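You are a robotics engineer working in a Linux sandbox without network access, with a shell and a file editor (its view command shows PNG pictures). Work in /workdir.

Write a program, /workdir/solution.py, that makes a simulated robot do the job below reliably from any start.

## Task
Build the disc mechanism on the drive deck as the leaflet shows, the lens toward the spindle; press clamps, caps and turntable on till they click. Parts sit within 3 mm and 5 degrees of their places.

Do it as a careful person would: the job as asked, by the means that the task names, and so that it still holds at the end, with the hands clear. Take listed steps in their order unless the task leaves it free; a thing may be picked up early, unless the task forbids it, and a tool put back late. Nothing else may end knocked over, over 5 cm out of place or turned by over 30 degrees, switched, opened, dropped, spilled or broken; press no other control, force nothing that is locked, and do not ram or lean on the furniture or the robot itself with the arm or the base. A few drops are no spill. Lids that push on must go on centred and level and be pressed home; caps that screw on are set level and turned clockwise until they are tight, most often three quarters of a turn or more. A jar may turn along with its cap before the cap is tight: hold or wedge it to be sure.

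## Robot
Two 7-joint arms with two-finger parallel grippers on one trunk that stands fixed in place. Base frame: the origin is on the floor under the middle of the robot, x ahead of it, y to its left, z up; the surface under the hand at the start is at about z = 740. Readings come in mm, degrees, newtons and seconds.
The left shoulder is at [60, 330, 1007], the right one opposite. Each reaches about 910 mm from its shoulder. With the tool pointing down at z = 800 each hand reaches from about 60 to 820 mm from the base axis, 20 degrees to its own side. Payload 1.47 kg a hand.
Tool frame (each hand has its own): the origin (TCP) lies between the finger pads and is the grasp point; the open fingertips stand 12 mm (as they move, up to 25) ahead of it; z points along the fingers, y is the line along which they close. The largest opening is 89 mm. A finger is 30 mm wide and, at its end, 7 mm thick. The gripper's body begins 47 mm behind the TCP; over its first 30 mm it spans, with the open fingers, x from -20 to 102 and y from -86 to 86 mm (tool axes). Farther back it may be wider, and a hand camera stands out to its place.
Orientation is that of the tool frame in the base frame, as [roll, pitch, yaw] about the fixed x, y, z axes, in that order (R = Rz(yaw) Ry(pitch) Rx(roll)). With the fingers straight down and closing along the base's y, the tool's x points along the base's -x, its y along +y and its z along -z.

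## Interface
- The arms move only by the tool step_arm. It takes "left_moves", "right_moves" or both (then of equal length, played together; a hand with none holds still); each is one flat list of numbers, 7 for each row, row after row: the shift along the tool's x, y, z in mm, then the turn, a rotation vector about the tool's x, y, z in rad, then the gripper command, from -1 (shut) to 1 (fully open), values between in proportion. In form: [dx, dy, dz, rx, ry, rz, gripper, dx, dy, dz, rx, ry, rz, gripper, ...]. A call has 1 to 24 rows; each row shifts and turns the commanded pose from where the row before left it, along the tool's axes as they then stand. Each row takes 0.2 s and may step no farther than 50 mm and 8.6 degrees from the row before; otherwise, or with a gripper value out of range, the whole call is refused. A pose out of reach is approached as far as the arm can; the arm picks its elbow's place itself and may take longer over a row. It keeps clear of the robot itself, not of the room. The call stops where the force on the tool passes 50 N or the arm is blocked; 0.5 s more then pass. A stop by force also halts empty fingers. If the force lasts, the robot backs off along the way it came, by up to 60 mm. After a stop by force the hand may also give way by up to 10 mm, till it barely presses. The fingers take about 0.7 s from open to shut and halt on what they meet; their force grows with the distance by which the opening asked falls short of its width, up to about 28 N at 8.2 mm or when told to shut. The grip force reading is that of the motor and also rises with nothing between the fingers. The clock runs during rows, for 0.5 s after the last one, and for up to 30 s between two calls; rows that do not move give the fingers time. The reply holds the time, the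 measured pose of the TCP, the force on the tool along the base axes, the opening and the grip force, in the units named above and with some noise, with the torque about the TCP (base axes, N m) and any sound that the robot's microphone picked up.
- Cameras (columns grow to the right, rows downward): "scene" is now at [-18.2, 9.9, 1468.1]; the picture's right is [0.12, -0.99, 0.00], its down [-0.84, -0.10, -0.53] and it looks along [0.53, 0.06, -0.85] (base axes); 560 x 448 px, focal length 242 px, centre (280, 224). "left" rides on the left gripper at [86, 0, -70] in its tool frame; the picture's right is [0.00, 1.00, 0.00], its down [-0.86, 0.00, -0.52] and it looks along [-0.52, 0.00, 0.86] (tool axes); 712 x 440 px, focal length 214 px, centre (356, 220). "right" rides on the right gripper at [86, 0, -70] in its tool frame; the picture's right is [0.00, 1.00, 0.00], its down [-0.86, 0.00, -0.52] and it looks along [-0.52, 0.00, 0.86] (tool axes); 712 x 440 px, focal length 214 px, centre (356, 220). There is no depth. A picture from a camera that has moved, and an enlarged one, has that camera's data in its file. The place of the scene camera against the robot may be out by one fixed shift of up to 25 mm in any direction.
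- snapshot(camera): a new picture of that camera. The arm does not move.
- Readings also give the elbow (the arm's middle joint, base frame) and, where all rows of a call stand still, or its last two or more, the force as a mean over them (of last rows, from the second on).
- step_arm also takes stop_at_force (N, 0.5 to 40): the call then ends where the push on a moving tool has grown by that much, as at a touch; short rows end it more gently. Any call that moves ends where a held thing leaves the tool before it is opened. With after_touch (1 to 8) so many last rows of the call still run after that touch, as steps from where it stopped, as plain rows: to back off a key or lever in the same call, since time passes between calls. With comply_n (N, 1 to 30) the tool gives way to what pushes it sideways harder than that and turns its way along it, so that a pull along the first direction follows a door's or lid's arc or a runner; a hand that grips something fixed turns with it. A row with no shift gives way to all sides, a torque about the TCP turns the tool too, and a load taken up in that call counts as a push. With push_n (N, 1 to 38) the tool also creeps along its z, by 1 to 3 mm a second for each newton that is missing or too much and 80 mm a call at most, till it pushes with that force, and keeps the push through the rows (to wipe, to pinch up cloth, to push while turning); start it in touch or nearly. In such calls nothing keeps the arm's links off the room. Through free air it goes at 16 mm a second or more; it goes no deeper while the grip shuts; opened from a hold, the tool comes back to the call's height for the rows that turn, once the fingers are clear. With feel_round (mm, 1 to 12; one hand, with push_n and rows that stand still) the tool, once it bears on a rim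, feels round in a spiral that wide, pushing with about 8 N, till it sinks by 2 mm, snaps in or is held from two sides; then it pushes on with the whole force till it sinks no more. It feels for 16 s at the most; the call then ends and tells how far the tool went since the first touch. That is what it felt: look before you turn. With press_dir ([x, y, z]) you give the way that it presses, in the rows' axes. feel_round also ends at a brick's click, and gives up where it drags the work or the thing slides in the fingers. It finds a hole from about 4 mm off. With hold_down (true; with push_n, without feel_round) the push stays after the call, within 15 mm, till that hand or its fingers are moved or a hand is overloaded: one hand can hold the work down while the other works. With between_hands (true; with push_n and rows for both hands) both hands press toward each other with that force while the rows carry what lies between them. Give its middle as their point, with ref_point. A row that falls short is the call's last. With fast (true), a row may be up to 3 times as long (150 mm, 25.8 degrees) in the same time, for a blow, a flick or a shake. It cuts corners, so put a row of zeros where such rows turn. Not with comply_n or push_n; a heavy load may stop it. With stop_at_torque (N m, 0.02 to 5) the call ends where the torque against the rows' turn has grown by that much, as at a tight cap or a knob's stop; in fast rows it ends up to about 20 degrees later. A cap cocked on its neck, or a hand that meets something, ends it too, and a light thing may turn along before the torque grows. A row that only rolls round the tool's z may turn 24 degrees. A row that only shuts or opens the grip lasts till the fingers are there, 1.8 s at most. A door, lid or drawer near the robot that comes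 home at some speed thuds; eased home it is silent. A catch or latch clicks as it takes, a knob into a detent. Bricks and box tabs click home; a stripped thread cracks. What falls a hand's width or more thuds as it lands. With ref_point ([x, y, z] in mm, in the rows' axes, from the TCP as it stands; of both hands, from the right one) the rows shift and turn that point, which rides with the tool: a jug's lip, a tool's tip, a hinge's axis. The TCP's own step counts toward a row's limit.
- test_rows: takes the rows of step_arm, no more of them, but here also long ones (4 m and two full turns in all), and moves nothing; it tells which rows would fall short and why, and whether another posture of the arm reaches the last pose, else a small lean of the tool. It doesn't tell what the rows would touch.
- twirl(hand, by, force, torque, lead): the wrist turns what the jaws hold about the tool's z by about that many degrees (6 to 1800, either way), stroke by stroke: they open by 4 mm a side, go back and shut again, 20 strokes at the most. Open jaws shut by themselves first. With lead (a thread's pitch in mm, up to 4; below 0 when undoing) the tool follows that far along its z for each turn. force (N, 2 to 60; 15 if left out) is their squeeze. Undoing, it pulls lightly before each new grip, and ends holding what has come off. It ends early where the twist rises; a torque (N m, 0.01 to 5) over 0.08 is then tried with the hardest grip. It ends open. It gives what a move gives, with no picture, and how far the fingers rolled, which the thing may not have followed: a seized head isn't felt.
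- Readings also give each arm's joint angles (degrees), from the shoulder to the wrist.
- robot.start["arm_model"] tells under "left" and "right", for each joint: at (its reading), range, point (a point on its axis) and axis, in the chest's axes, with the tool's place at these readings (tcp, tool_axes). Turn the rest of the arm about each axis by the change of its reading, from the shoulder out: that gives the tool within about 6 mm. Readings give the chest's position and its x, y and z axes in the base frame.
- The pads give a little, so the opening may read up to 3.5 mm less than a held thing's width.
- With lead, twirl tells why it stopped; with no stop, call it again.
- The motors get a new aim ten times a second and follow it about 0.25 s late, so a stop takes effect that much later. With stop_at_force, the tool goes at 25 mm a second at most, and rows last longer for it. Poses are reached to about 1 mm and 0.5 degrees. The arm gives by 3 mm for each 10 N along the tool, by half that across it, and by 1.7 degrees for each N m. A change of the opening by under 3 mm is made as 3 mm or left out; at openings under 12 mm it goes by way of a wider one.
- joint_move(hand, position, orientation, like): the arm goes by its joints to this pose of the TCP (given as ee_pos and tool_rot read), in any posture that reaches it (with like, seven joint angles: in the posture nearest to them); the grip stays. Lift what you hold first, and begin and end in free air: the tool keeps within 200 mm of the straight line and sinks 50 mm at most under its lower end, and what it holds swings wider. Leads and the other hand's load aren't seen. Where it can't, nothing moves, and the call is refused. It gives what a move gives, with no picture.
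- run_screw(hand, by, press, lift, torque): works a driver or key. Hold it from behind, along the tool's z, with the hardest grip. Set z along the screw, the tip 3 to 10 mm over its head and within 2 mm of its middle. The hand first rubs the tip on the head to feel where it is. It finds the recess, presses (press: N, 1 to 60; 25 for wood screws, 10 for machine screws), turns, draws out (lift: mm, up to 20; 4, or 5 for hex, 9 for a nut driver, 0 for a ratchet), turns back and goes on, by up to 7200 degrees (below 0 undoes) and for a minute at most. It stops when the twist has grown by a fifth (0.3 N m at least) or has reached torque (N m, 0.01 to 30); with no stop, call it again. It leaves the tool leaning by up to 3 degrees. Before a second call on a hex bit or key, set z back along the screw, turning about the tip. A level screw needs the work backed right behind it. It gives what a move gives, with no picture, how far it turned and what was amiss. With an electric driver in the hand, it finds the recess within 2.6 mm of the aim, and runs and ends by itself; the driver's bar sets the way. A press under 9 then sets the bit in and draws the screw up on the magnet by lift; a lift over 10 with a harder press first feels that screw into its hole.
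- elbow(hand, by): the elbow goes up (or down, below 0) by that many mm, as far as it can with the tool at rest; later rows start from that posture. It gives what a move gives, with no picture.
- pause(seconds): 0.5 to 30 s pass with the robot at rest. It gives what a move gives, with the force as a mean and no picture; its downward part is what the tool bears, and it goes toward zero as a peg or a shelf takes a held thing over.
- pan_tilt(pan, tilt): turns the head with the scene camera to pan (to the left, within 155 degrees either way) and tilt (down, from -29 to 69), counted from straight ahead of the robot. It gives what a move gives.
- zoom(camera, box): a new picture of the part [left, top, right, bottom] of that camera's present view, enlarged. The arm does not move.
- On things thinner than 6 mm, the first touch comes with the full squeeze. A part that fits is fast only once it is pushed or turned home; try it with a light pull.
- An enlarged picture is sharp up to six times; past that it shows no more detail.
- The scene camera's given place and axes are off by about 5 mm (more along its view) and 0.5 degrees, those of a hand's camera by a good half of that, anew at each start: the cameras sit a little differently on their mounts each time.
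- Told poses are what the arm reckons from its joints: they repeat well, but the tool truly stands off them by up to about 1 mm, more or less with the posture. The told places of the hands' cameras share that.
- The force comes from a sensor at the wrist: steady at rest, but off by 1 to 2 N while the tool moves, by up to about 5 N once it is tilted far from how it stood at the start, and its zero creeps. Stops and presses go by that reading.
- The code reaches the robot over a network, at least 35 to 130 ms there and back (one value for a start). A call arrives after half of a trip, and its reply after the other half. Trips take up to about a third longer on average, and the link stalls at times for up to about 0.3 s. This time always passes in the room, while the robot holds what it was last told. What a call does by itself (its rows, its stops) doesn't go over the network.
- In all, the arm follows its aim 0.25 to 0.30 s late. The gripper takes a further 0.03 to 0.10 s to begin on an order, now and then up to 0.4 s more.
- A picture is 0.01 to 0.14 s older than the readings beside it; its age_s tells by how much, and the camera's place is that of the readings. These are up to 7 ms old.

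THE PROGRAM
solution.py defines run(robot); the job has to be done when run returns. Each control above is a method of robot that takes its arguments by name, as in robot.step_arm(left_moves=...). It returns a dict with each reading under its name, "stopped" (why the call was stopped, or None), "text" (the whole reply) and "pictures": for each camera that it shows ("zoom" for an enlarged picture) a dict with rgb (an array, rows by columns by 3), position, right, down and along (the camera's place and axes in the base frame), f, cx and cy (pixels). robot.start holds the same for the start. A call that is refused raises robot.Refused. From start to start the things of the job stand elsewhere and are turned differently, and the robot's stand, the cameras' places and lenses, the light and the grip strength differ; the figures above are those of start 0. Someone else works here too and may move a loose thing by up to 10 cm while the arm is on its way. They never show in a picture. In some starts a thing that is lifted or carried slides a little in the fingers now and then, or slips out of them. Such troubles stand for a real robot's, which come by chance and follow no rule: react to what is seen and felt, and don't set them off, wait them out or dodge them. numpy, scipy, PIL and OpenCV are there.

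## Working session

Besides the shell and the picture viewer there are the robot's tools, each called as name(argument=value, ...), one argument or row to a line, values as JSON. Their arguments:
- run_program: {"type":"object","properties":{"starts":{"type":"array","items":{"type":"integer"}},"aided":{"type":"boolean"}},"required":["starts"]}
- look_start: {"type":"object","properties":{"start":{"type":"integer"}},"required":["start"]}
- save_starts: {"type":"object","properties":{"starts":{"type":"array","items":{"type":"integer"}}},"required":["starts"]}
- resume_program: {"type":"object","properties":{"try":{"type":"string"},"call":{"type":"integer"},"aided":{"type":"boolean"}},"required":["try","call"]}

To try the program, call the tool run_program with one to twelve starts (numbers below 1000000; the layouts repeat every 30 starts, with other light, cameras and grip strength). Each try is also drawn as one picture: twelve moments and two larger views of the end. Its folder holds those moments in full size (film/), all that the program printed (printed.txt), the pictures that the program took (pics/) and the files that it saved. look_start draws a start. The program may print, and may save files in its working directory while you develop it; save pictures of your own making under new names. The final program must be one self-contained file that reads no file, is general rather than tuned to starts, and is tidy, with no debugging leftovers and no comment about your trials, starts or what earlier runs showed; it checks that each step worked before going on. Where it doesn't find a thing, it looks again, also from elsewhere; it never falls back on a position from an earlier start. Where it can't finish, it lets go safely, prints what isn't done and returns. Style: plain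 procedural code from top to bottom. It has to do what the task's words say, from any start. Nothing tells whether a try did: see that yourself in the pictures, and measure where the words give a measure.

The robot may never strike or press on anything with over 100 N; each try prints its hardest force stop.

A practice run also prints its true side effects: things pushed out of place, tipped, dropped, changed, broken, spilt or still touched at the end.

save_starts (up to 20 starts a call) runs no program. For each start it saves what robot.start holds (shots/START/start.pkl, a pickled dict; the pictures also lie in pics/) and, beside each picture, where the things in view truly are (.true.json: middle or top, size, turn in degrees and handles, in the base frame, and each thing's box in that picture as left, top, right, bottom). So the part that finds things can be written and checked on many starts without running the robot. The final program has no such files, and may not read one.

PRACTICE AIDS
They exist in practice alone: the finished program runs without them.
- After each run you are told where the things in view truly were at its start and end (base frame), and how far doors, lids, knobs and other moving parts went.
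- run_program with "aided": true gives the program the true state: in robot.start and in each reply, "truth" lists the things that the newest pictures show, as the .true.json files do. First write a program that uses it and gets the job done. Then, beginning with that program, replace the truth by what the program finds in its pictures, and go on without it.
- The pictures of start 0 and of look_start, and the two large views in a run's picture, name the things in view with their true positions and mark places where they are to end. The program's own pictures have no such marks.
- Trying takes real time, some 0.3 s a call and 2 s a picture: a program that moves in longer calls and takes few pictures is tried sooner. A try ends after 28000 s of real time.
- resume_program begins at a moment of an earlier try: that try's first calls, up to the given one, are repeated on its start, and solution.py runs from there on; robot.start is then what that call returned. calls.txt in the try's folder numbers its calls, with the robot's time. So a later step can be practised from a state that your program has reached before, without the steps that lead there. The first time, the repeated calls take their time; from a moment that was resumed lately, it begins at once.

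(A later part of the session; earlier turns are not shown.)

```bash
cd /workdir && ls && wc -l src/*.py
```

```text
build.py
crop.py
devutil.py
exstat.py
inhand.py
lint.py
mont.py
o1.txt
o2.txt
pics
plotlay.py
resume.py
runs
shots
solution.py
src
start0
step.py
sub.py
summ.py
t10.py
t11.py
t12.py
t13.py
t14.py
t15.py
t16.py
t17.py
t18.py
t19.py
t2.py
t3.py
t4.py
t5.py
t6.py
t7.py
t8.py
t9.py
t_bundle.py
t_ortho.py
truth.py
v
x1.py
x_feel.py
x_rail.py
x_resume.py
   80 src/a_head.py
  104 src/b_shape.py
  120 src/c_models.py
  135 src/d_fit.py
   38 src/devtail.py
  292 src/e_move.py
   50 src/explib.py
  238 src/f_look.py
  255 src/g_find.py
  203 src/h_plan.py
  305 src/i_handle.py
   62 src/z_run.py
 1882 total
```

```bash
cd /workdir && cat src/a_head.py src/b_shape.py src/c_models.py
```

```text
"""Build the disc mechanism on the drive deck, in the order of the leaflet.

Every thing is known by a model of boxes and cones, whose edges are fitted to the pictures of the
hand cameras. Each part is found, taken, looked at in the fingers, set in by feel and checked.
Lengths are in mm and angles in degrees; a pose is a 4 x 4 matrix, in the base frame unless told.
"""
from functools import lru_cache
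from itertools import product
from types import SimpleNamespace

import cv2
import numpy as np
from scipy import ndimage
from scipy.optimize import least_squares
from scipy.spatial.transform import Rotation

X, Y, Z = np.eye(3)
TABLE_Z, MAT_Z = 740.0, 748.0

cell = SimpleNamespace()  # what is known of the robot and the things; filled in by run


# ---------------------------------------------------------------- poses

def unit(v):
    return v / np.maximum(np.linalg.norm(v, axis=-1, keepdims=True), 1e-9)


def pose(position=(0, 0, 0), axes=np.eye(3)):
    result = np.eye(4)
    result[:3, :3], result[:3, 3] = axes, position
    return result


def shift(x=0.0, y=0.0, z=0.0):
    return pose((x, y, z))


def turn(axis, degrees):
    return pose(axes=Rotation.from_rotvec(unit(np.asarray(axis, float)) * np.radians(degrees)).as_matrix())


def inverse(frame):
    return pose(-frame[:3, :3].T @ frame[:3, 3], frame[:3, :3].T)


def place(frame, points):
    return np.asarray(points, float) @ frame[:3, :3].T + frame[:3, 3]


def angle(a, b):
    return np.degrees(np.arccos(np.clip(unit(a) @ unit(b), -1, 1)))


def heading(frame):
    return np.degrees(np.arctan2(frame[1, 0], frame[0, 0]))


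def rotation_vector(axes):
    return cv2.Rodrigues(np.ascontiguousarray(axes))[0].ravel()


def nudged(frame, step):
    """The pose shifted by step[:3] and turned about its own origin by step[3:] (rad)."""
    return pose(frame[:3, 3] + step[:3], cv2.Rodrigues(np.array(step[3:], float))[0] @ frame[:3, :3])


def offset(frame, reference):
    """The step that takes the reference to the pose."""
    return np.r_[frame[:3, 3] - reference[:3, 3], rotation_vector(frame[:3, :3] @ reference[:3, :3].T)]


def aligning(a, b):
    """The smallest turn that takes direction a to direction b."""
    axis = np.cross(a, b)
    if np.linalg.norm(axis) < 1e-9:
        axis = np.cross(a, X if abs(a[0]) < 0.9 else Y)
    return turn(axis, angle(a, b))


# ---------------------------------------------------------------- shapes

PAINTS = {  # ranges of log(red / green), log(green / blue) and log brightness, all against the mat's grey
    'black': ((-0.3, 0.12), (-0.35, 0.15), (-4, -0.6)), 'white': ((-0.03, 0.04), (-0.05, 0.05), (0.08, 1)),
    'blue': ((-0.8, -0.2), (-0.8, -0.25), (-1, 1)), 'green': ((-0.9, -0.25), (0.12, 0.55), (-1.3, 1)),
    'red': ((0.55, 1.6), (-0.06, 0.2), (-0.9, 1)), 'orange': ((0.32, 0.7), (0.26, 1.3), (-0.7, 1)),
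    'gold': ((0.08, 0.34), (0.45, 1.5), (-0.9, 1)), 'cream': ((0.02, 0.1), (0.11, 0.25), (-0.1, 1)),
    'steel': ((-0.05, 0.1), (-0.07, 0.14), (-0.7, 1))}


def box(x0, x1, y0, y1, z0, z1, paint=None):
    return [SimpleNamespace(round=False, low=np.minimum([x0, y0, z0], [x1, y1, z1]).astype(float),
                            high=np.maximum([x0, y0, z0], [x1, y1, z1]).astype(float), paint=paint)]


def lathe(profile, paint=None, at=(0, 0)):
    """Cones about an upright axis, from a rising list of (radius, height)."""
    return [SimpleNamespace(round=True, at=np.array(at, float), r0=r0, z0=z0, r1=r1, z1=z1, paint=paint,
                            low=np.r_[np.subtract(at, max(r0, r1)), z0], high=np.r_[np.add(at, max(r0, r1)), z1])
            for (r0, z0), (r1, z1) in zip(profile, profile[1:]) if z1 > z0]


def circle(centre, radius, spacing):
    """Points and tangents round a level circle."""
    count = max(8, int(2 * np.pi * radius / spacing))
    a = (np.arange(count) + 0.5) * 2 * np.pi / count
    ring = np.c_[np.cos(a), np.sin(a), np.zeros(count)]
    return np.c_[centre + radius * ring, np.cross(Z, ring)]


def line(a, b, spacing):
    """Points and tangents along a straight edge."""
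    count = int(round(np.linalg.norm(b - a) / spacing))
    along = (np.arange(count)[:, None] + 0.5) / max(count, 1)
    return np.c_[a + along * (b - a), np.tile(unit(b - a), (count, 1))]


def edge_list(solids, marks, spacing):
    """The solids' sharp edges, and the level circles (x, y, z, radius) marked on them."""
    edges, circles = [], set(marks)
    for s in solids:
        if s.round:
            circles |= {(*s.at, s.z0, s.r0), (*s.at, s.z1, s.r1)}
            continue
        for axis in range(3):
            for corner in ((0, 0), (0, 1), (1, 0), (1, 1)):
                a = np.where(np.insert(corner, axis, 0), s.high, s.low)
                b = np.where(np.insert(corner, axis, 1), s.high, s.low)
                edges.append(line(a, b, spacing))
    return edges + [circle(np.array(c[:3]), c[3], spacing) for c in sorted(circles)]


def shape(solids, marks=(), spacing=1.5):
    """A model: its solids, and points on its edges."""
    boxes, cones = [s for s in solids if not s.round], [s for s in solids if s.round]
    edges = np.vstack(edge_list(solids, marks, spacing))
    low, high = edges[:, :3].min(0), edges[:, :3].max(0)
    hoops = [circle(np.array([*s.at, z]), s.r0, 3) for s in cones for z in np.arange(s.z0 + 3, s.z1 - 1, 3)]
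    return SimpleNamespace(
        solids=solids, marks=marks, spacing=spacing, edges=edges, points=np.vstack([edges, *hoops])[:, :3],
        low=low, high=high, middle=(low + high) / 2, radius=np.linalg.norm(edges[:, :3] - (low + high) / 2, axis=1).max(),
        bounds=np.array([[s.low, s.high] for s in boxes + cones]),
        boxes=np.array([[s.low, s.high] for s in boxes]).reshape(-1, 2, 3),
        cones=np.array([[*s.at, s.r0, s.z0, s.r1, s.z1] for s in cones]).reshape(-1, 6),
        paints=np.array([list(PAINTS).index(s.paint) if s.paint else -1 for s in boxes + cones]))


def cast(model, eye, rays, inset=0.06):
    """How far along each ray from the eye each solid is met, in ray lengths; inf for a miss."""
    rays = np.where(np.abs(rays) < 1e-9, 1e-9, rays)[:, None, :]
    a = (model.boxes[:, 0] + inset - eye) / rays
    b = (model.boxes[:, 1] - inset - eye) / rays
    enter, leave = np.minimum(a, b).max(2), np.maximum(a, b).min(2)
    cones = model.cones
    to_axis, flat = cones[:, :2] - eye[:2], rays[:, 0, :2]
    square = (flat ** 2).sum(1)[:, None]
    nearest = flat @ to_axis.T / square
    radius = np.minimum(cones[:, 2], cones[:, 4]) - inset
    spread = nearest ** 2 - ((to_axis ** 2).sum(1) - radius ** 2) / square
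    half = np.where(spread > 0, np.sqrt(np.abs(spread)), -1e6)
    a = (cones[:, 3] + inset - eye[2]) / rays[..., 2]
    b = (cones[:, 5] - inset - eye[2]) / rays[..., 2]
    enter = np.hstack([enter, np.maximum(nearest - half, np.minimum(a, b))])
    leave = np.hstack([leave, np.minimum(nearest + half, np.maximum(a, b))])
    return np.where((enter < leave) & (leave > 0), enter, np.inf)


def outline(model, eye):
    """Points and tangents on the sides of the model's cones where the eye sees them end."""
    found = [np.zeros((0, 6))]
    for x, y, r0, z0, r1, z1 in model.cones:
        cosine = (r0 + (r1 - r0) / (z1 - z0) * (eye[2] - z0)) / max(np.hypot(eye[0] - x, eye[1] - y), 1e-6)
        if abs(cosine) < 1 and z1 - z0 > model.spacing:
            for a in np.arctan2(eye[1] - y, eye[0] - x) + np.arccos(cosine) * np.array([-1, 1]):
                found.append(line(np.array([x + r0 * np.cos(a), y + r0 * np.sin(a), z0]),
                                  np.array([x + r1 * np.cos(a), y + r1 * np.sin(a), z1]), model.spacing))
    return np.vstack(found)


def visible_edges(model, eye):
    edges = np.vstack([model.edges, outline(model, eye)])
    return edges[cast(model, eye, edges[:, :3] - eye).min(1) > 1]


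# ---------------------------------------------------------------- the things of the job

PINS = {'cream gear': (-72.0, 6.8, 58), 'orange gear': (-68.5, -37.7, 52),
        'white gear': (62.0, 38.0, 58), 'blue gear': (-38.0, 30.8, 52)}
SPINDLE_RING, MOTOR_RINGS = (2.0, -10.0), ((-88.0, -45.0), (86.8, 38.0))
SADDLES_X, RAILS_Y = (30.0, 98.0), (10.0, -30.0)


def deck_shape():
    solids = box(-111.7, 111.7, -71.7, 71.7, 0, 8) + box(-105.6, 105.6, -65.7, 65.7, 17.5, 19.9)
    marks = []
    for at in ((98, -58), (0, -58), (0, 58), (-98, 58)):
        solids += lathe([(2.7, 20), (2.7, 20.7)], at=at)
    for x, y, top in PINS.values():
        solids += lathe([(4, 20), (4, 35.1), (2, 35.1), (2, top - 3.8), (0.8, top)], at=(x, y))
    for at in (SPINDLE_RING, *MOTOR_RINGS):
        solids += lathe([(14.8, 20), (14.8, 25.9)], at=at)
        marks.append((*at, 25.9, 13.5))
    for x, outward in zip(SADDLES_X, (-1, 1)):
        solids += box(x - 3.9, x + 3.9, -35.9, 15.9, 20, 29.7) + box(x - 3.9, x + 3.9, -22.9, 2.9, 29.7, 34)
        for y in (0, -20):
            solids += lathe([(1.8, 34), (1.8, 39.4), (0.7, 42)], at=(x, y))
        for y in RAILS_Y:
            solids += box(x - 4, x + 4, y + 3.6, y + 5.5, 29.7, 33.9) + box(x - 4, x + 4, y - 3.6, y - 5.5, 29.7, 33.9)
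            solids += box(x + 5.2 * outward, x + 7 * outward, y - 5.6, y + 5.6, 29.7, 33.9)
    return shape(solids, marks, 2.0)


def gear_shape(radius, paint):
    solids = lathe([(radius - 0.8, 0), (radius - 0.8, 4), (6.45, 4), (6.45, 14.8)], paint)
    return shape(solids, [(0, 0, 14.8, 2.15), (0, 0, 4, radius + 0.7), (0, 0, 4.85, radius - 3.45)], 1.2)


MOTOR_BODY = [(11, 0), (12, 0.9), (12, 12.9), (11, 14)]
SHAPES = {
    'gear motor': shape(lathe(MOTOR_BODY, 'gold') + lathe([(5, 15.5), (5, 22)], 'steel'), (), 1.2),
    'spindle motor': shape(lathe(MOTOR_BODY, 'steel') + lathe([(3.4, 14), (3.4, 15.3)], 'gold')
                           + lathe([(1.5, 15.3), (1.5, 22.4), (0.6, 25)], 'steel'), (), 1.2),
    'rail': shape(lathe([(2, -37.5), (2, 37.5)]), (), 1.2),
    'clamp': shape(box(-4.5, 4.5, -25, 25, 0, 4, 'green') + box(-4.45, 4.45, -6, 6, 4, 13.6, 'green'),
                   [(0, y, z, 2.3) for y in (-10, 10) for z in (0, 4)], 1.2),
    'pickup': shape(box(-13.6, 13.6, -14.9, 14.9, 0, 18, 'steel') + box(-10, 10, -25.8, 25.8, 8.2, 11.9, 'steel')
                    + box(4, 13, -11, 11, 18, 18.7, 'orange')
                    + lathe([(5.45, 18), (5.45, 18.5)], 'black', (-5, 0))
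                    + lathe([(3.4, 18.5), (3.4, 19.3)], 'blue', (-5, 0)), (), 1.5),
    'cream gear': gear_shape(28, 'cream'),
    'orange gear': gear_shape(16, 'orange'),
    'white gear': gear_shape(20, 'white'),
    'blue gear': gear_shape(13, 'blue'),
    'cap': shape(lathe([(6.5, 0), (6.5, 10.8), (5.5, 11.95)], 'red'), [(0, 0, 8.2, 6.5), (0, 0, 0, 2.2)], 0.9),
    'turntable': shape(lathe([(14, 0), (14, 2.35), (7, 2.35), (7, 10.2)], 'black')
                       + lathe([(7.2, 10.2), (7.2, 11.8), (5.5, 13.85)], 'gold'), (), 1.2),
}
MARK = {'gear motor': 'gold', 'clamp': 'green', 'pickup': 'orange', 'cream gear': 'cream', 'orange gear': 'orange',
        'blue gear': 'blue', 'cap': 'red', 'turntable': 'black'}
LEAST_SCORE = {'cap': 3, 'clamp': 3.5, 'blue gear': 5, 'cream gear': 4.5, 'turntable': 5, 'orange gear': 5.5,
               'gear motor': 4.5, 'pickup': 4.5, 'white gear': 4.5, 'spindle motor': 3.3, 'rail': 2.8}  # plainest first
UPRIGHT, UPSIDE_DOWN, ALL_ROUND = (np.eye(4), [0]), (turn(X, 180), [0]), range(0, 360, 15)
LIES = {kind: [UPRIGHT] for kind in SHAPES} | {  # attitudes, each with the yaws that differ
    'rail': [(turn(Y, 90), range(0, 180, 3))], 'clamp': [(turn(Y, 90), range(0, 360, 8))],
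    'pickup': [(np.eye(4), range(0, 360, 8))], 'cap': [UPRIGHT, UPSIDE_DOWN]}
RARELY_LIES = {
    'gear motor': [(turn(Y, 90), ALL_ROUND), (turn(Y, 128), ALL_ROUND), UPSIDE_DOWN],
    'spindle motor': [(turn(Y, 90), ALL_ROUND), (turn(Y, 134), ALL_ROUND)],
    'rail': [(turn(Y, 90 - slope), range(0, 360, 3)) for slope in (7, 12)],
    'clamp': [(turn(Y, degrees), range(0, 180, 8)) for degrees in (0, 180)],
    'pickup': [(turn(Y, degrees), range(0, 360, 10)) for degrees in (90, 180, 270)],
    'cream gear': [UPSIDE_DOWN, (turn(Y, 154), ALL_ROUND)], 'white gear': [UPSIDE_DOWN, (turn(Y, 143), ALL_ROUND)],
    'orange gear': [UPSIDE_DOWN, (turn(Y, 134), ALL_ROUND)], 'blue gear': [UPSIDE_DOWN, (turn(Y, 124), ALL_ROUND)],
    'cap': [(turn(Y, 90), ALL_ROUND)], 'turntable': [UPSIDE_DOWN, (turn(Y, 123), ALL_ROUND)]}
HOLDS = {  # upright grips, the best first: the width, the fingertips' height over the part's origin, and the yaws
    'gear motor': [(24, 7.5, ALL_ROUND), (24, 10, ALL_ROUND)], 'spindle motor': [(24, 7.5, ALL_ROUND), (24, 10, ALL_ROUND)],
    'rail': [(4, -1.5, (0, 180))], 'clamp': [(9, 5.5, (90, 270)), (9, 9.5, (90, 270))],
    'pickup': [(30, 13, (0, 180)), (28, 9.5, (90, 270))], 'cap': [(13, 2.5, ALL_ROUND), (13, 8.6, ALL_ROUND)],
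    'turntable': [(14, 4, ALL_ROUND), (14, 8.8, ALL_ROUND)]} | {gear: [(13, 6, ALL_ROUND), (13, 9.5, ALL_ROUND)] for gear in PINS}
STEPS = (  # the leaflet's order: the kind, its seat on the deck, and how far over its seat it first meets the deck
    [('gear motor', shift(*ring, 20), 6) for ring in MOTOR_RINGS] + [('spindle motor', shift(*SPINDLE_RING, 20), 6)]
    + [('rail', shift(64, y, 31.7) @ turn(Y, 90), 4.5) for y in RAILS_Y]
    + [('clamp', shift(x, -10, 34), 8) for x in SADDLES_X] + [('pickup', shift(64, -10, 26), 8)]
    + [(gear, shift(x, y, 35.4), top - 35.4) for gear, (x, y, top) in PINS.items()]
    + [('cap', shift(*PINS[gear][:2], 51), 7) for gear in ('cream gear', 'white gear')]
    + [('turntable', shift(*SPINDLE_RING, 36), 9)])
CLICKS = ('clamp', 'cap', 'turntable')
DECK = deck_shape()
DECK_TOP = shape(box(-105.6, 105.6, -65.7, 65.7, 0, 20), (), 50)  # counts as ground, which fingertips may touch
DECK_BODY = shape(box(-112, 112, -72, 72, 0, 8) + box(-106, 106, -66, 66, 8, 17) + DECK.solids[2:], (), 50)
DECK_BLOCK = shape(box(-113, 113, -73, 73, 0, 21), (), 50)
DECK_LEVELS = (20, 26, 32, 39, 45, 51, 58)  # heights at which a stray part may lie on the deck
MAT = shape(box(-160, 160, -380, 380, -40, 0), (), 8)
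BORDERS = ([((x, -380, z), (x, 380, z), 5) for x in (-160, 160) for z in (0, -8)]  # edges of mat and table, with widths
           + [((-160, y, z), (160, y, z), 5) for y in (-380, 380) for z in (0, -8)] + [((-203, -700, -8), (-203, 700, -8), 12)])
STANDS = shape([s for x in (30.5, 71.5) for y in (-182, -238) for s in box(x - 7, x + 7, y - 3, y + 3, 0, 13)])
LEAFLET = shape(box(0, 3, -210, 210, 0, 297), (), 8)
LEAFLET_LEAN = 30
SURROUNDINGS = shape(  # in the mat's frame: the rack on the left, the wall, and the cloth and bench on the right
    box(-830, 90, 620, 1000, 578, 624) + box(-830, 90, 620, 1000, -748, 330) + box(40, 90, 620, 670, 330, 1050)
    + box(-830, -780, 620, 670, 330, 1050) + box(520, 700, -1000, 1000, -748, 1050)
    + box(-200, 300, -680, -470, -8, 45) + box(-200, 500, -1300, -680, -8, 230), (), 40)


def tip_ahead(gap):
    """How far the fingertips stand ahead of the TCP at this opening."""
    return 24.75 - 53 + np.sqrt(53 ** 2 - ((gap - 19) / 2) ** 2)


def finger_solids(gap):
    tip, solids = tip_ahead(gap), []
    for side in (-1, 1):
        inner = side * gap / 2
        solids += box(-15, 15, inner, inner + side * 7, tip - 40, tip)
        solids += box(-8, 8, inner + side * 7, inner + side * 12.5, tip - 40, tip - 7)
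        solids += box(-14, 14, inner + side * 3, inner + side * 24, -50, tip - 36)
        solids += box(-7, 7, inner + side * 24, side * (0.35 * gap + 55), -75, tip - 52)
    return solids


HAND_BODY = (box(-27, 27, -53, 53, -100, -46) + box(-38, 38, -56, 53, -250, -100) + box(-58, -27, -17, 17, -123, -79))
HAND_CAMERA = box(74, 100, -16, 16, -100, -63) + box(100, 111, -16, 16, -95, -72) + box(30, 80, -7, 7, -128, -88)
```

```bash
cd /workdir && cat src/d_fit.py src/e_move.py
```

```text
# ---------------------------------------------------------------- fitting models to pictures

def make_view(picture, mount=np.eye(4), blockers=()):
    """A picture with its camera's pose, and the (model, pose) pairs that may hide things in it."""
    axes = Rotation.from_matrix(np.column_stack([picture[k] for k in ('right', 'down', 'along')])).as_matrix()
    return SimpleNamespace(camera=pose(picture['position'], axes) @ mount, f=picture['f'],
                           centre=np.array([picture['cx'], picture['cy']]) - 0.5,
                           rgb=picture['rgb'], blurred={}, blockers=list(blockers))


def project(view, points):
    """Pixels and depths of points."""
    local = place(inverse(view.camera), points)
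    depth = np.maximum(local[..., 2:], 1e-3)
    return view.centre + view.f * local[..., :2] / depth, depth[..., 0]


def in_sight(view, points, margin=3):
    pixels, depth = project(view, points)
    size = np.array(view.rgb.shape[1::-1])
    seen = (depth > 10) & (pixels > margin).all(1) & (pixels < size - 1 - margin).all(1)
    for model, frame in view.blockers:
        back = inverse(frame)
        eye = place(back, view.camera[:3, 3])
        seen[seen] = cast(model, eye, place(back, points[seen]) - eye).min(1) > 1
    return seen


def sample(view, pixels, blur):
    """The colours at an array of pixels, after a blur of about that many pixels."""
    level = int(np.clip(round(2 * np.log2(max(blur, 0.1))), -1, 6))
    if level not in view.blurred:
        view.blurred[level] = cv2.GaussianBlur(view.rgb.astype(np.float32), (0, 0), 2 ** (level / 2))
    grid = pixels.reshape(len(pixels), -1, 2).astype(np.float32)
    colours = cv2.remap(view.blurred[level], grid, None, cv2.INTER_LINEAR, borderMode=cv2.BORDER_REPLICATE)
    return colours.reshape(*pixels.shape[:-1], 3)


def edges_in_view(view, model, frame):
    """The model's edge points and tangents that the view shows, in the model's frame."""
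    edges = visible_edges(model, place(inverse(frame), view.camera[:3, 3]))
    points = place(frame, edges[:, :3])
    end_on = np.abs((unit(points - view.camera[:3, 3]) * (edges[:, 3:] @ frame[:3, :3].T)).sum(1)) > 0.96
    return edges[in_sight(view, points) & ~end_on]


def match_edges(view, edges, frame, reach):
    """For each edge point the best edge of the picture within about reach mm of it.

    Gives the points, the directions in which they were searched, how far off the picture's edges
    lie that way (mm), and how well each is matched (0 to 1).
    """
    points = place(frame, edges[:, :3])
    pixels, depth = project(view, points)
    along = unit(project(view, points + 0.1 * edges[:, 3:] @ frame[:3, :3].T)[0] - pixels)
    across = along[:, ::-1] * [-1, 1]
    rays = (pixels - view.centre) / view.f
    normals = np.c_[across, -(across * rays).sum(1)] @ view.camera[:3, :3].T
    scale = view.f / np.median(depth)
    step = max(0.6, reach * scale / 5)
    steps = np.arange(-12, 13) * step
    sideways = np.linspace(-1, 1, 5) * max(1.5, 0.6 * scale, 1.5 * step)
    grid = (pixels[:, None, None] + steps[:, None, None] * across[:, None, None]
            + sideways[:, None] * along[:, None, None])
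    profile = sample(view, grid, 0.8 * step).mean(2)
    change = np.linalg.norm(profile[:, 2:] - profile[:, :-2], axis=2)
    before, here, after = change[:, :-2], change[:, 1:-1], change[:, 2:]
    peak = (here >= before) & (here > after)
    fine = np.where(peak, 0.5 * (before - after) / np.minimum(before - 2 * here + after, -1e-6), 0)
    distance = (steps[2:-2] + fine * step) * (depth / view.f)[:, None]
    contrast = here / (profile[:, 2:-2].mean(2) + 25) * max(1, 1.5 / step)
    quality = peak * contrast ** 2 / (contrast ** 2 + 0.07 ** 2) * np.exp(-0.5 * (distance / max(reach, 0.7 / scale)) ** 2)
    best = (quality * contrast ** 0.25).argmax(1)[:, None]
    return (points, normals, np.take_along_axis(distance, best, 1)[:, 0], np.take_along_axis(quality, best, 1)[:, 0])


def firmness(shifts, turns, axes=np.eye(3)):
    """How firmly a pose is known that is good to these shifts (mm) and turns (degrees) along the axes."""
    spread = np.r_[np.broadcast_to(shifts, 3), np.radians(np.broadcast_to(turns, 3))]
    both = np.kron(np.eye(2), axes)
    return both @ np.diag(spread ** -2.0) @ both.T


def fit(views, model, frame, reaches=(2, 1.4, 1, 0.7, 0.5, 0.3, 0.2, 0.15), known=None):
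    """Draw a pose onto the edges in the views; known is a (pose, firmness) that holds it too.

    Gives the pose, and the share of the model's edges that the views bear out.
    """
    support = 0.0
    for reach in reaches:
        normal, right, qualities = firmness(4 * reach, 20 * reach), np.zeros(6), []
        for view in views:
            edges = edges_in_view(view, model, frame)
            if len(edges) < 4:
                continue
            points, normals, distance, quality = match_edges(view, edges, frame, reach)
            rows = np.c_[normals, np.cross(points - frame[:3, 3], normals)]
            weights = quality / (0.25 + reach) ** 2
            normal += rows.T @ (rows * weights[:, None])
            right += rows.T @ (weights * distance)
            qualities.append(quality)
        if not qualities:
            return frame, 0.0
        if known:
            normal += known[1]
            right += known[1] @ offset(known[0], frame)
        frame = nudged(frame, np.linalg.solve(normal, right))
        support = np.concatenate(qualities).mean()
    return frame, support


def fit_rail(view, frame):
    """Shift and tilt a rail onto its bright ends over the dark deck. Gives the pose, and how plain the ends are."""
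    steps = np.arange(-62, 62, 0.25)
    axis = place(frame, np.outer(steps, Z))
    across = unit(np.cross(frame[:3, 2], frame[:3, 3] - view.camera[:3, 3]))
    band = axis[:, None] + np.outer(np.linspace(-1.2, 1.2, 7), across)
    light = np.log(sample(view, project(view, band)[0], 0.7).max((1, 2)) + 40)
    rise = 7.5 * ndimage.gaussian_filter1d(light, 3, order=1)
    ends, plain = [], []
    for side in (-1, 1):
        best = (-side * rise * np.exp(-0.5 * ((steps - side * 38.5) / 14) ** 2)).argmax()
        slant = np.radians(angle(axis[best] - view.camera[:3, 3], side * frame[:3, 2]))
        ends.append(axis[best] - side * 1.8 * max(1 / np.tan(slant), 0) * frame[:3, 2])
        plain.append(-side * rise[best])

    def moved(values):
        return nudged(frame, np.r_[values[0] * frame[:3, 2], values[1] * across])

    def misfit(values):
        return (project(view, place(moved(values), [-37.5 * Z, 37.5 * Z]))[0] - project(view, ends)[0]).ravel()

    return moved(least_squares(misfit, [0, 0]).x), min(plain)


# ---------------------------------------------------------------- the arms

HANDS = ('left', 'right')
SIDE = {'left': 1, 'right': -1}
DOWN = turn(Y, 180)  # fingers straight down, camera toward the robot
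FULL_GAP = 89.2
READY = np.array([0.0, -35, 0, 135, 0, 80, 80])
PARKED = np.array([0.0, -62, 0, 125, 0, 117, 0])


def other(hand):
    return HANDS[1 - HANDS.index(hand)]


def arm_chain(hand, joints):
    """The tool's pose at these joint angles (rad), with a point on each joint's axis and the axis."""
    arm = cell.arms[hand]
    chain, points, axes = arm.chest, [], []
    for point, axis, change in zip(arm.points, arm.axes, joints - arm.joints):
        points.append(place(chain, point))
        axes.append(chain[:3, :3] @ axis)
        about = cv2.Rodrigues(axis * change)[0]
        chain = chain @ pose(point - about @ point, about)
    return chain @ arm.tool, np.array(points), np.array(axes)


def from_shoulder(hand, position):
    return position - place(cell.arms[hand].chest, cell.arms[hand].points[0])


def posture(hand, tool):
    """Joint angles (degrees) with the elbow up that reach the pose well inside their ranges, or None."""
    upright = aligning(tool[:3, 2], -Z) @ tool
    toward = np.degrees(np.arctan2(*from_shoulder(hand, place(tool, [0, 0, -250]))[1::-1]))
    roll = SIDE[hand] * (heading(upright) - toward)
    joints = np.radians([-SIDE[hand] * toward, 20, 0, 105, 0, 55, (roll + 180) % 360 - 180])
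    for _ in range(30):
        reached, points, axes = arm_chain(hand, joints)
        error = np.r_[offset(tool, reached) * [1, 1, 1, 300, 300, 300], -100 * joints[2]]
        if np.abs(error).max() < 0.01:
            joints = (np.degrees(joints) + 180) % 360 - 180
            inside = 20 < joints[3] < 178 and abs(joints[4]) < 110 and -80 < joints[5] < 150 and abs(joints[6]) < 163
            return joints if inside else None
        slope = np.r_[np.cross(axes, reached[:3, 3] - points).T, 300 * axes.T, 100 * np.eye(7)[2:3]]
        step = np.linalg.solve(slope.T @ slope + 100 * np.eye(7), slope.T @ error)
        joints = joints + step * min(1, 0.5 / np.abs(step).max())
    return None


def tool_pose(hand):
    axes = Rotation.from_euler('xyz', cell.reading[hand + '_tool_rot'], degrees=True).as_matrix()
    return pose(cell.reading[hand + '_ee_pos'], axes)


def joint_angles(hand):
    return np.array(cell.reading[hand + '_joint angles'])


def finger_gap(hand):
    return cell.reading[hand + '_finger_gap']


def waypoints(start, goal, step):
    """Poses a row apart on the straight way from the start to the goal."""
    whole = offset(goal, start)
    count = int(np.ceil(max(np.linalg.norm(whole[:3]) / step, np.linalg.norm(whole[3:]) / 0.13) - 1e-3))
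    return [nudged(start, whole * (row + 1) / count) for row in range(count)]


def rows_through(hand, poses):
    arm, rows = cell.arms[hand], []
    for before, after in zip([arm.aim] + poses, poses):
        relative = inverse(before) @ after
        rows += [*relative[:3, 3], *rotation_vector(relative[:3, :3]), 2 * arm.opening / FULL_GAP - 1]
    return {hand + '_moves': [float(value) for value in rows]}


def heed(reading):
    cell.reading = reading
    cell.clicked |= 'snap' in reading['text'] or 'click' in reading['text']


def hold_still():
    heed(cell.robot.pause(seconds=0.5))


def play(hand, poses, **options):
    """Take the tool through the poses. Tells whether it ran to the end without a stop."""
    arm = cell.arms[hand]
    for first in range(0, len(poses), 24):
        piece = poses[first:first + 24]
        heed(cell.robot.step_arm(**rows_through(hand, piece), **options))
        arm.aim = piece[-1]
        behind = offset(tool_pose(hand), arm.aim)
        if cell.reading['stopped'] or np.linalg.norm(behind[:3]) > 3 or np.linalg.norm(behind[3:]) > 0.03:
            arm.aim = tool_pose(hand)
            return False
    return True


def move(hand, goal, step=45.0, **options):
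    """A short straight move."""
    return play(hand, waypoints(cell.arms[hand].aim, goal, step), **options)


def set_opening(hand, gap):
    arm = cell.arms[hand]
    if arm.opening != min(gap, FULL_GAP):
        arm.opening = float(min(gap, FULL_GAP))
        play(hand, [arm.aim] * 2)


def settle(hand, goal):
    """Take out what the tool is still short of a pose that it has nearly reached."""
    for _ in range(4):
        error = offset(goal, tool_pose(hand))
        if np.linalg.norm(error[:3] * [1, 1, 0.5]) < 0.3 and np.linalg.norm(error[3:]) < 0.008:
            break
        if not move(hand, nudged(cell.arms[hand].aim, error)):
            return False
    return True


def swing(hand, joints, halvings=2):
    """Go by the joints into this posture, in halves if that is refused. Tells whether the arm got there."""
    goal = arm_chain(hand, np.radians(joints))[0]
    orientation = Rotation.from_matrix(goal[:3, :3]).as_euler('xyz', degrees=True)
    try:
        heed(cell.robot.joint_move(hand=hand, position=goal[:3, 3].tolist(), orientation=orientation.tolist(), like=joints.tolist()))
    except cell.robot.Refused:
        return halvings > 0 and all(swing(hand, end, halvings - 1) for end in ((joint_angles(hand) + joints) / 2, joints))
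    arrived = not cell.reading['stopped'] and np.linalg.norm(tool_pose(hand)[:3, 3] - goal[:3, 3]) < 3
    cell.arms[hand].aim = goal if arrived else tool_pose(hand)
    return arrived


# ---------------------------------------------------------------- keeping clear

def surface_points(solids, spacing):
    """Points all over the faces of boxes."""
    found = []
    for s in solids:
        ticks = [np.linspace(a, b, int(np.ceil((b - a) / spacing)) + 1) for a, b in zip(s.low, s.high)]
        grid = np.stack(np.meshgrid(*ticks), -1).reshape(-1, 3)
        found.append(grid[((grid == s.low) | (grid == s.high)).any(1)])
    return np.vstack(found)


BODY_POINTS = surface_points(HAND_BODY + HAND_CAMERA, 12)


@lru_cache
def finger_points(gap):
    """Points on the fingers, closer together toward the tips, whose corners are rounded."""
    solids = finger_solids(gap)
    points = np.vstack([surface_points(solids[0:2] + solids[4:6], 3.5), surface_points(solids[2:4] + solids[6:8], 8)])
    corner = (np.abs(points[:, 0]) == 15) & (points[:, 2] == tip_ahead(gap))
    points[corner] -= np.sign(points[corner]) * [0.9, 0, 0.9]
    return points


def distances(model, local, within=np.inf):
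    """How far each point, given in the model's frame, lies outside it (below 0 inside), counted up to within."""
    near = ((model.bounds[:, 0] < local.max(0) + within) & (model.bounds[:, 1] > local.min(0) - within)).all(1)
    boxes, cones, local = model.boxes[near[:len(model.boxes)]], model.cones[near[len(model.boxes):]], local[:, None, :]
    beyond = np.maximum(boxes[:, 0] - local, local - boxes[:, 1])
    radial = np.linalg.norm(local[..., :2] - cones[:, :2], axis=2) - np.maximum(cones[:, 2], cones[:, 4])
    axial = np.maximum(cones[:, 3] - local[..., 2], local[..., 2] - cones[:, 5])
    beyond = np.concatenate([beyond, np.stack([radial, axial, np.full_like(axial, -1e3)], 2)], 1)
    return (np.linalg.norm(np.maximum(beyond, 0), axis=2) + np.minimum(beyond.max(2), 0)).min(1, initial=within)


def things(but=None):
    """The (model, pose) of everything known to stand on the table, the mat aside."""
    fixed = [(DECK_BODY, cell.deck), (STANDS, cell.mat), (LEAFLET, cell.leaflet), (SURROUNDINGS, cell.mat)]
    parts = [(SHAPES[part.kind], part.frame) for part in cell.parts if part is not but and part.frame is not None]
    return [(model, frame) for model, frame in fixed if frame is not None] + parts


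def room_for(points, obstacles, enough=20.0):
    """The least distance from the points to the obstacles, counted up to enough."""
    least, low, high = enough, points.min(0), points.max(0)
    for model, frame in obstacles:
        middle = place(frame, model.middle)
        if np.maximum(low - middle, middle - high).max() < model.radius + least:
            local = place(inverse(frame), points)
            near = local[((local > model.low - least - 1) & (local < model.high + least + 1)).all(1)]
            if len(near):
                least = min(least, distances(model, near, max(least, 0)).min())
    return least


def over_ground(points):
    """The least height of the points over the table, the mat and the deck's top."""
    grounds = [(model, frame) for model, frame in ((MAT, cell.mat), (DECK_TOP, cell.deck)) if frame is not None]
    return min(points[:, 2].min() - TABLE_Z, room_for(points, grounds, 100))


def link_points(hand, joints):
    """Points along the middle of the arm, from the shoulder to the hand."""
    tool, points, axes = arm_chain(hand, np.radians(joints))
    forearm = points[4] + axes[4] * ((points[3] - points[4]) @ axes[4])
    corners = [points[1], points[3], forearm, points[5], place(tool, -220 * Z), place(tool, -60 * Z)]
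    return np.vstack([np.linspace(a, b, 6) for a, b in zip(corners, corners[1:])])


def between_arms(hand, links, other_joints):
    return np.linalg.norm(links[:, None] - link_points(other(hand), other_joints), axis=2).min() - 150


def arm_room(hand, joints):
    """How much room the arm's links have in this posture, the other arm counted."""
    links = link_points(hand, joints)
    return min(over_ground(links) - 50, room_for(links[:-2], things(), 100) - 50,
               between_arms(hand, links, joint_angles(other(hand))))


def within_reach(hand, tool, but=None):
    """Whether the arm reaches the pose with its links and the hand's body clear of everything."""
    body, obstacles = place(tool, BODY_POINTS), things(but)
    if over_ground(body) < 8 or room_for(body, obstacles, 8) < 6:
        return False
    joints = posture(hand, tool)
    if joints is None:
        return False
    links = link_points(hand, joints)
    low = links[14:-5][links[14:-5, 2] < 1130]
    return (over_ground(links[:-5]) > 75 and room_for(links[:-5], obstacles, 75) > 70 and between_arms(hand, links, PARKED) > 40
            and (np.linalg.norm(low[:, :2] - links[0, :2], axis=1) > 150).all())


def raised(frame, height):
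    return shift(z=height) @ frame


def swing_clear(hand, joints):
    """Swing into the posture high over the table, by way of another one where the arm has no room."""
    def clear(start, end, margin):
        needed = min(margin, arm_room(hand, start))
        for between in np.linspace(start, end, 16)[1:]:
            body = place(arm_chain(hand, np.radians(between))[0], BODY_POINTS[::5])
            if arm_room(hand, between) < needed or body[:, 2].min() < 900 or room_for(body, things(), 40) < 30:
                return False
        return True

    now = joint_angles(hand)
    if clear(now, joints, 25):
        return swing(hand, joints)
    chance = np.random.default_rng(0)
    for margin in np.linspace(20, -10, 2000):
        detour = now + chance.random() * (joints - now) + chance.normal(size=7) * [20, 20, 20, 12, 12, 10, 0]
        if clear(now, detour, margin) and clear(detour, joints, margin):
            return swing(hand, detour) and swing(hand, joints)
    return False


def travel(hand, goal, but=None):
    """Go up clear of everything, across, and down to the goal. Tells whether the tool got there."""
    arm = cell.arms[hand]
    park(other(hand))
    if arm.parked and not swing_clear(hand, READY):
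        return False
    arm.parked = False
    points = np.vstack([BODY_POINTS, finger_points(round(finger_gap(hand)))[::5]])
    if arm.holds:
        points = np.vstack([points, place(arm.grip, SHAPES[arm.holds.kind].points[::3])])
    obstacles = things(but or arm.holds)

    def clear(joints):
        swept = place(arm_chain(hand, np.radians(joints))[0], points)
        return over_ground(swept) > 25 and room_for(swept, obstacles, 12) > 11 and arm_room(hand, joints) > 15

    for floor in MAT_Z + np.array([32, 55, 76, 110, 150, 200]):
        start, end = [raised(frame, max(0, floor - place(frame, points)[:, 2].min())) for frame in (arm.aim, goal)]
        first, last = posture(hand, start), posture(hand, end)
        if first is not None and last is not None and all(map(clear, np.linspace(first, last, 20))):
            return move(hand, start) and swing(hand, last) and move(hand, goal, 25, stop_at_force=15)
    if np.abs(joint_angles(hand) - READY).max() < 5:
        return False
    toward = arm_chain(hand, np.radians(READY))[0][:3, 3] - arm.aim[:3, 3]
    return (move(hand, raised(arm.aim, max(0, 900 - arm.aim[2, 3]))) and move(hand, pose(0.3 * toward) @ arm.aim)
            and swing_clear(hand, READY) and travel(hand, goal, but))


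def park(hand):
    """Fold the arm back over its shoulder."""
    arm = cell.arms[hand]
    if not arm.parked:
        move(hand, raised(arm.aim, max(0, 900 - arm.aim[2, 3])))
        arm.parked = swing_clear(hand, np.r_[PARKED[:6], joint_angles(hand)[6]])
```

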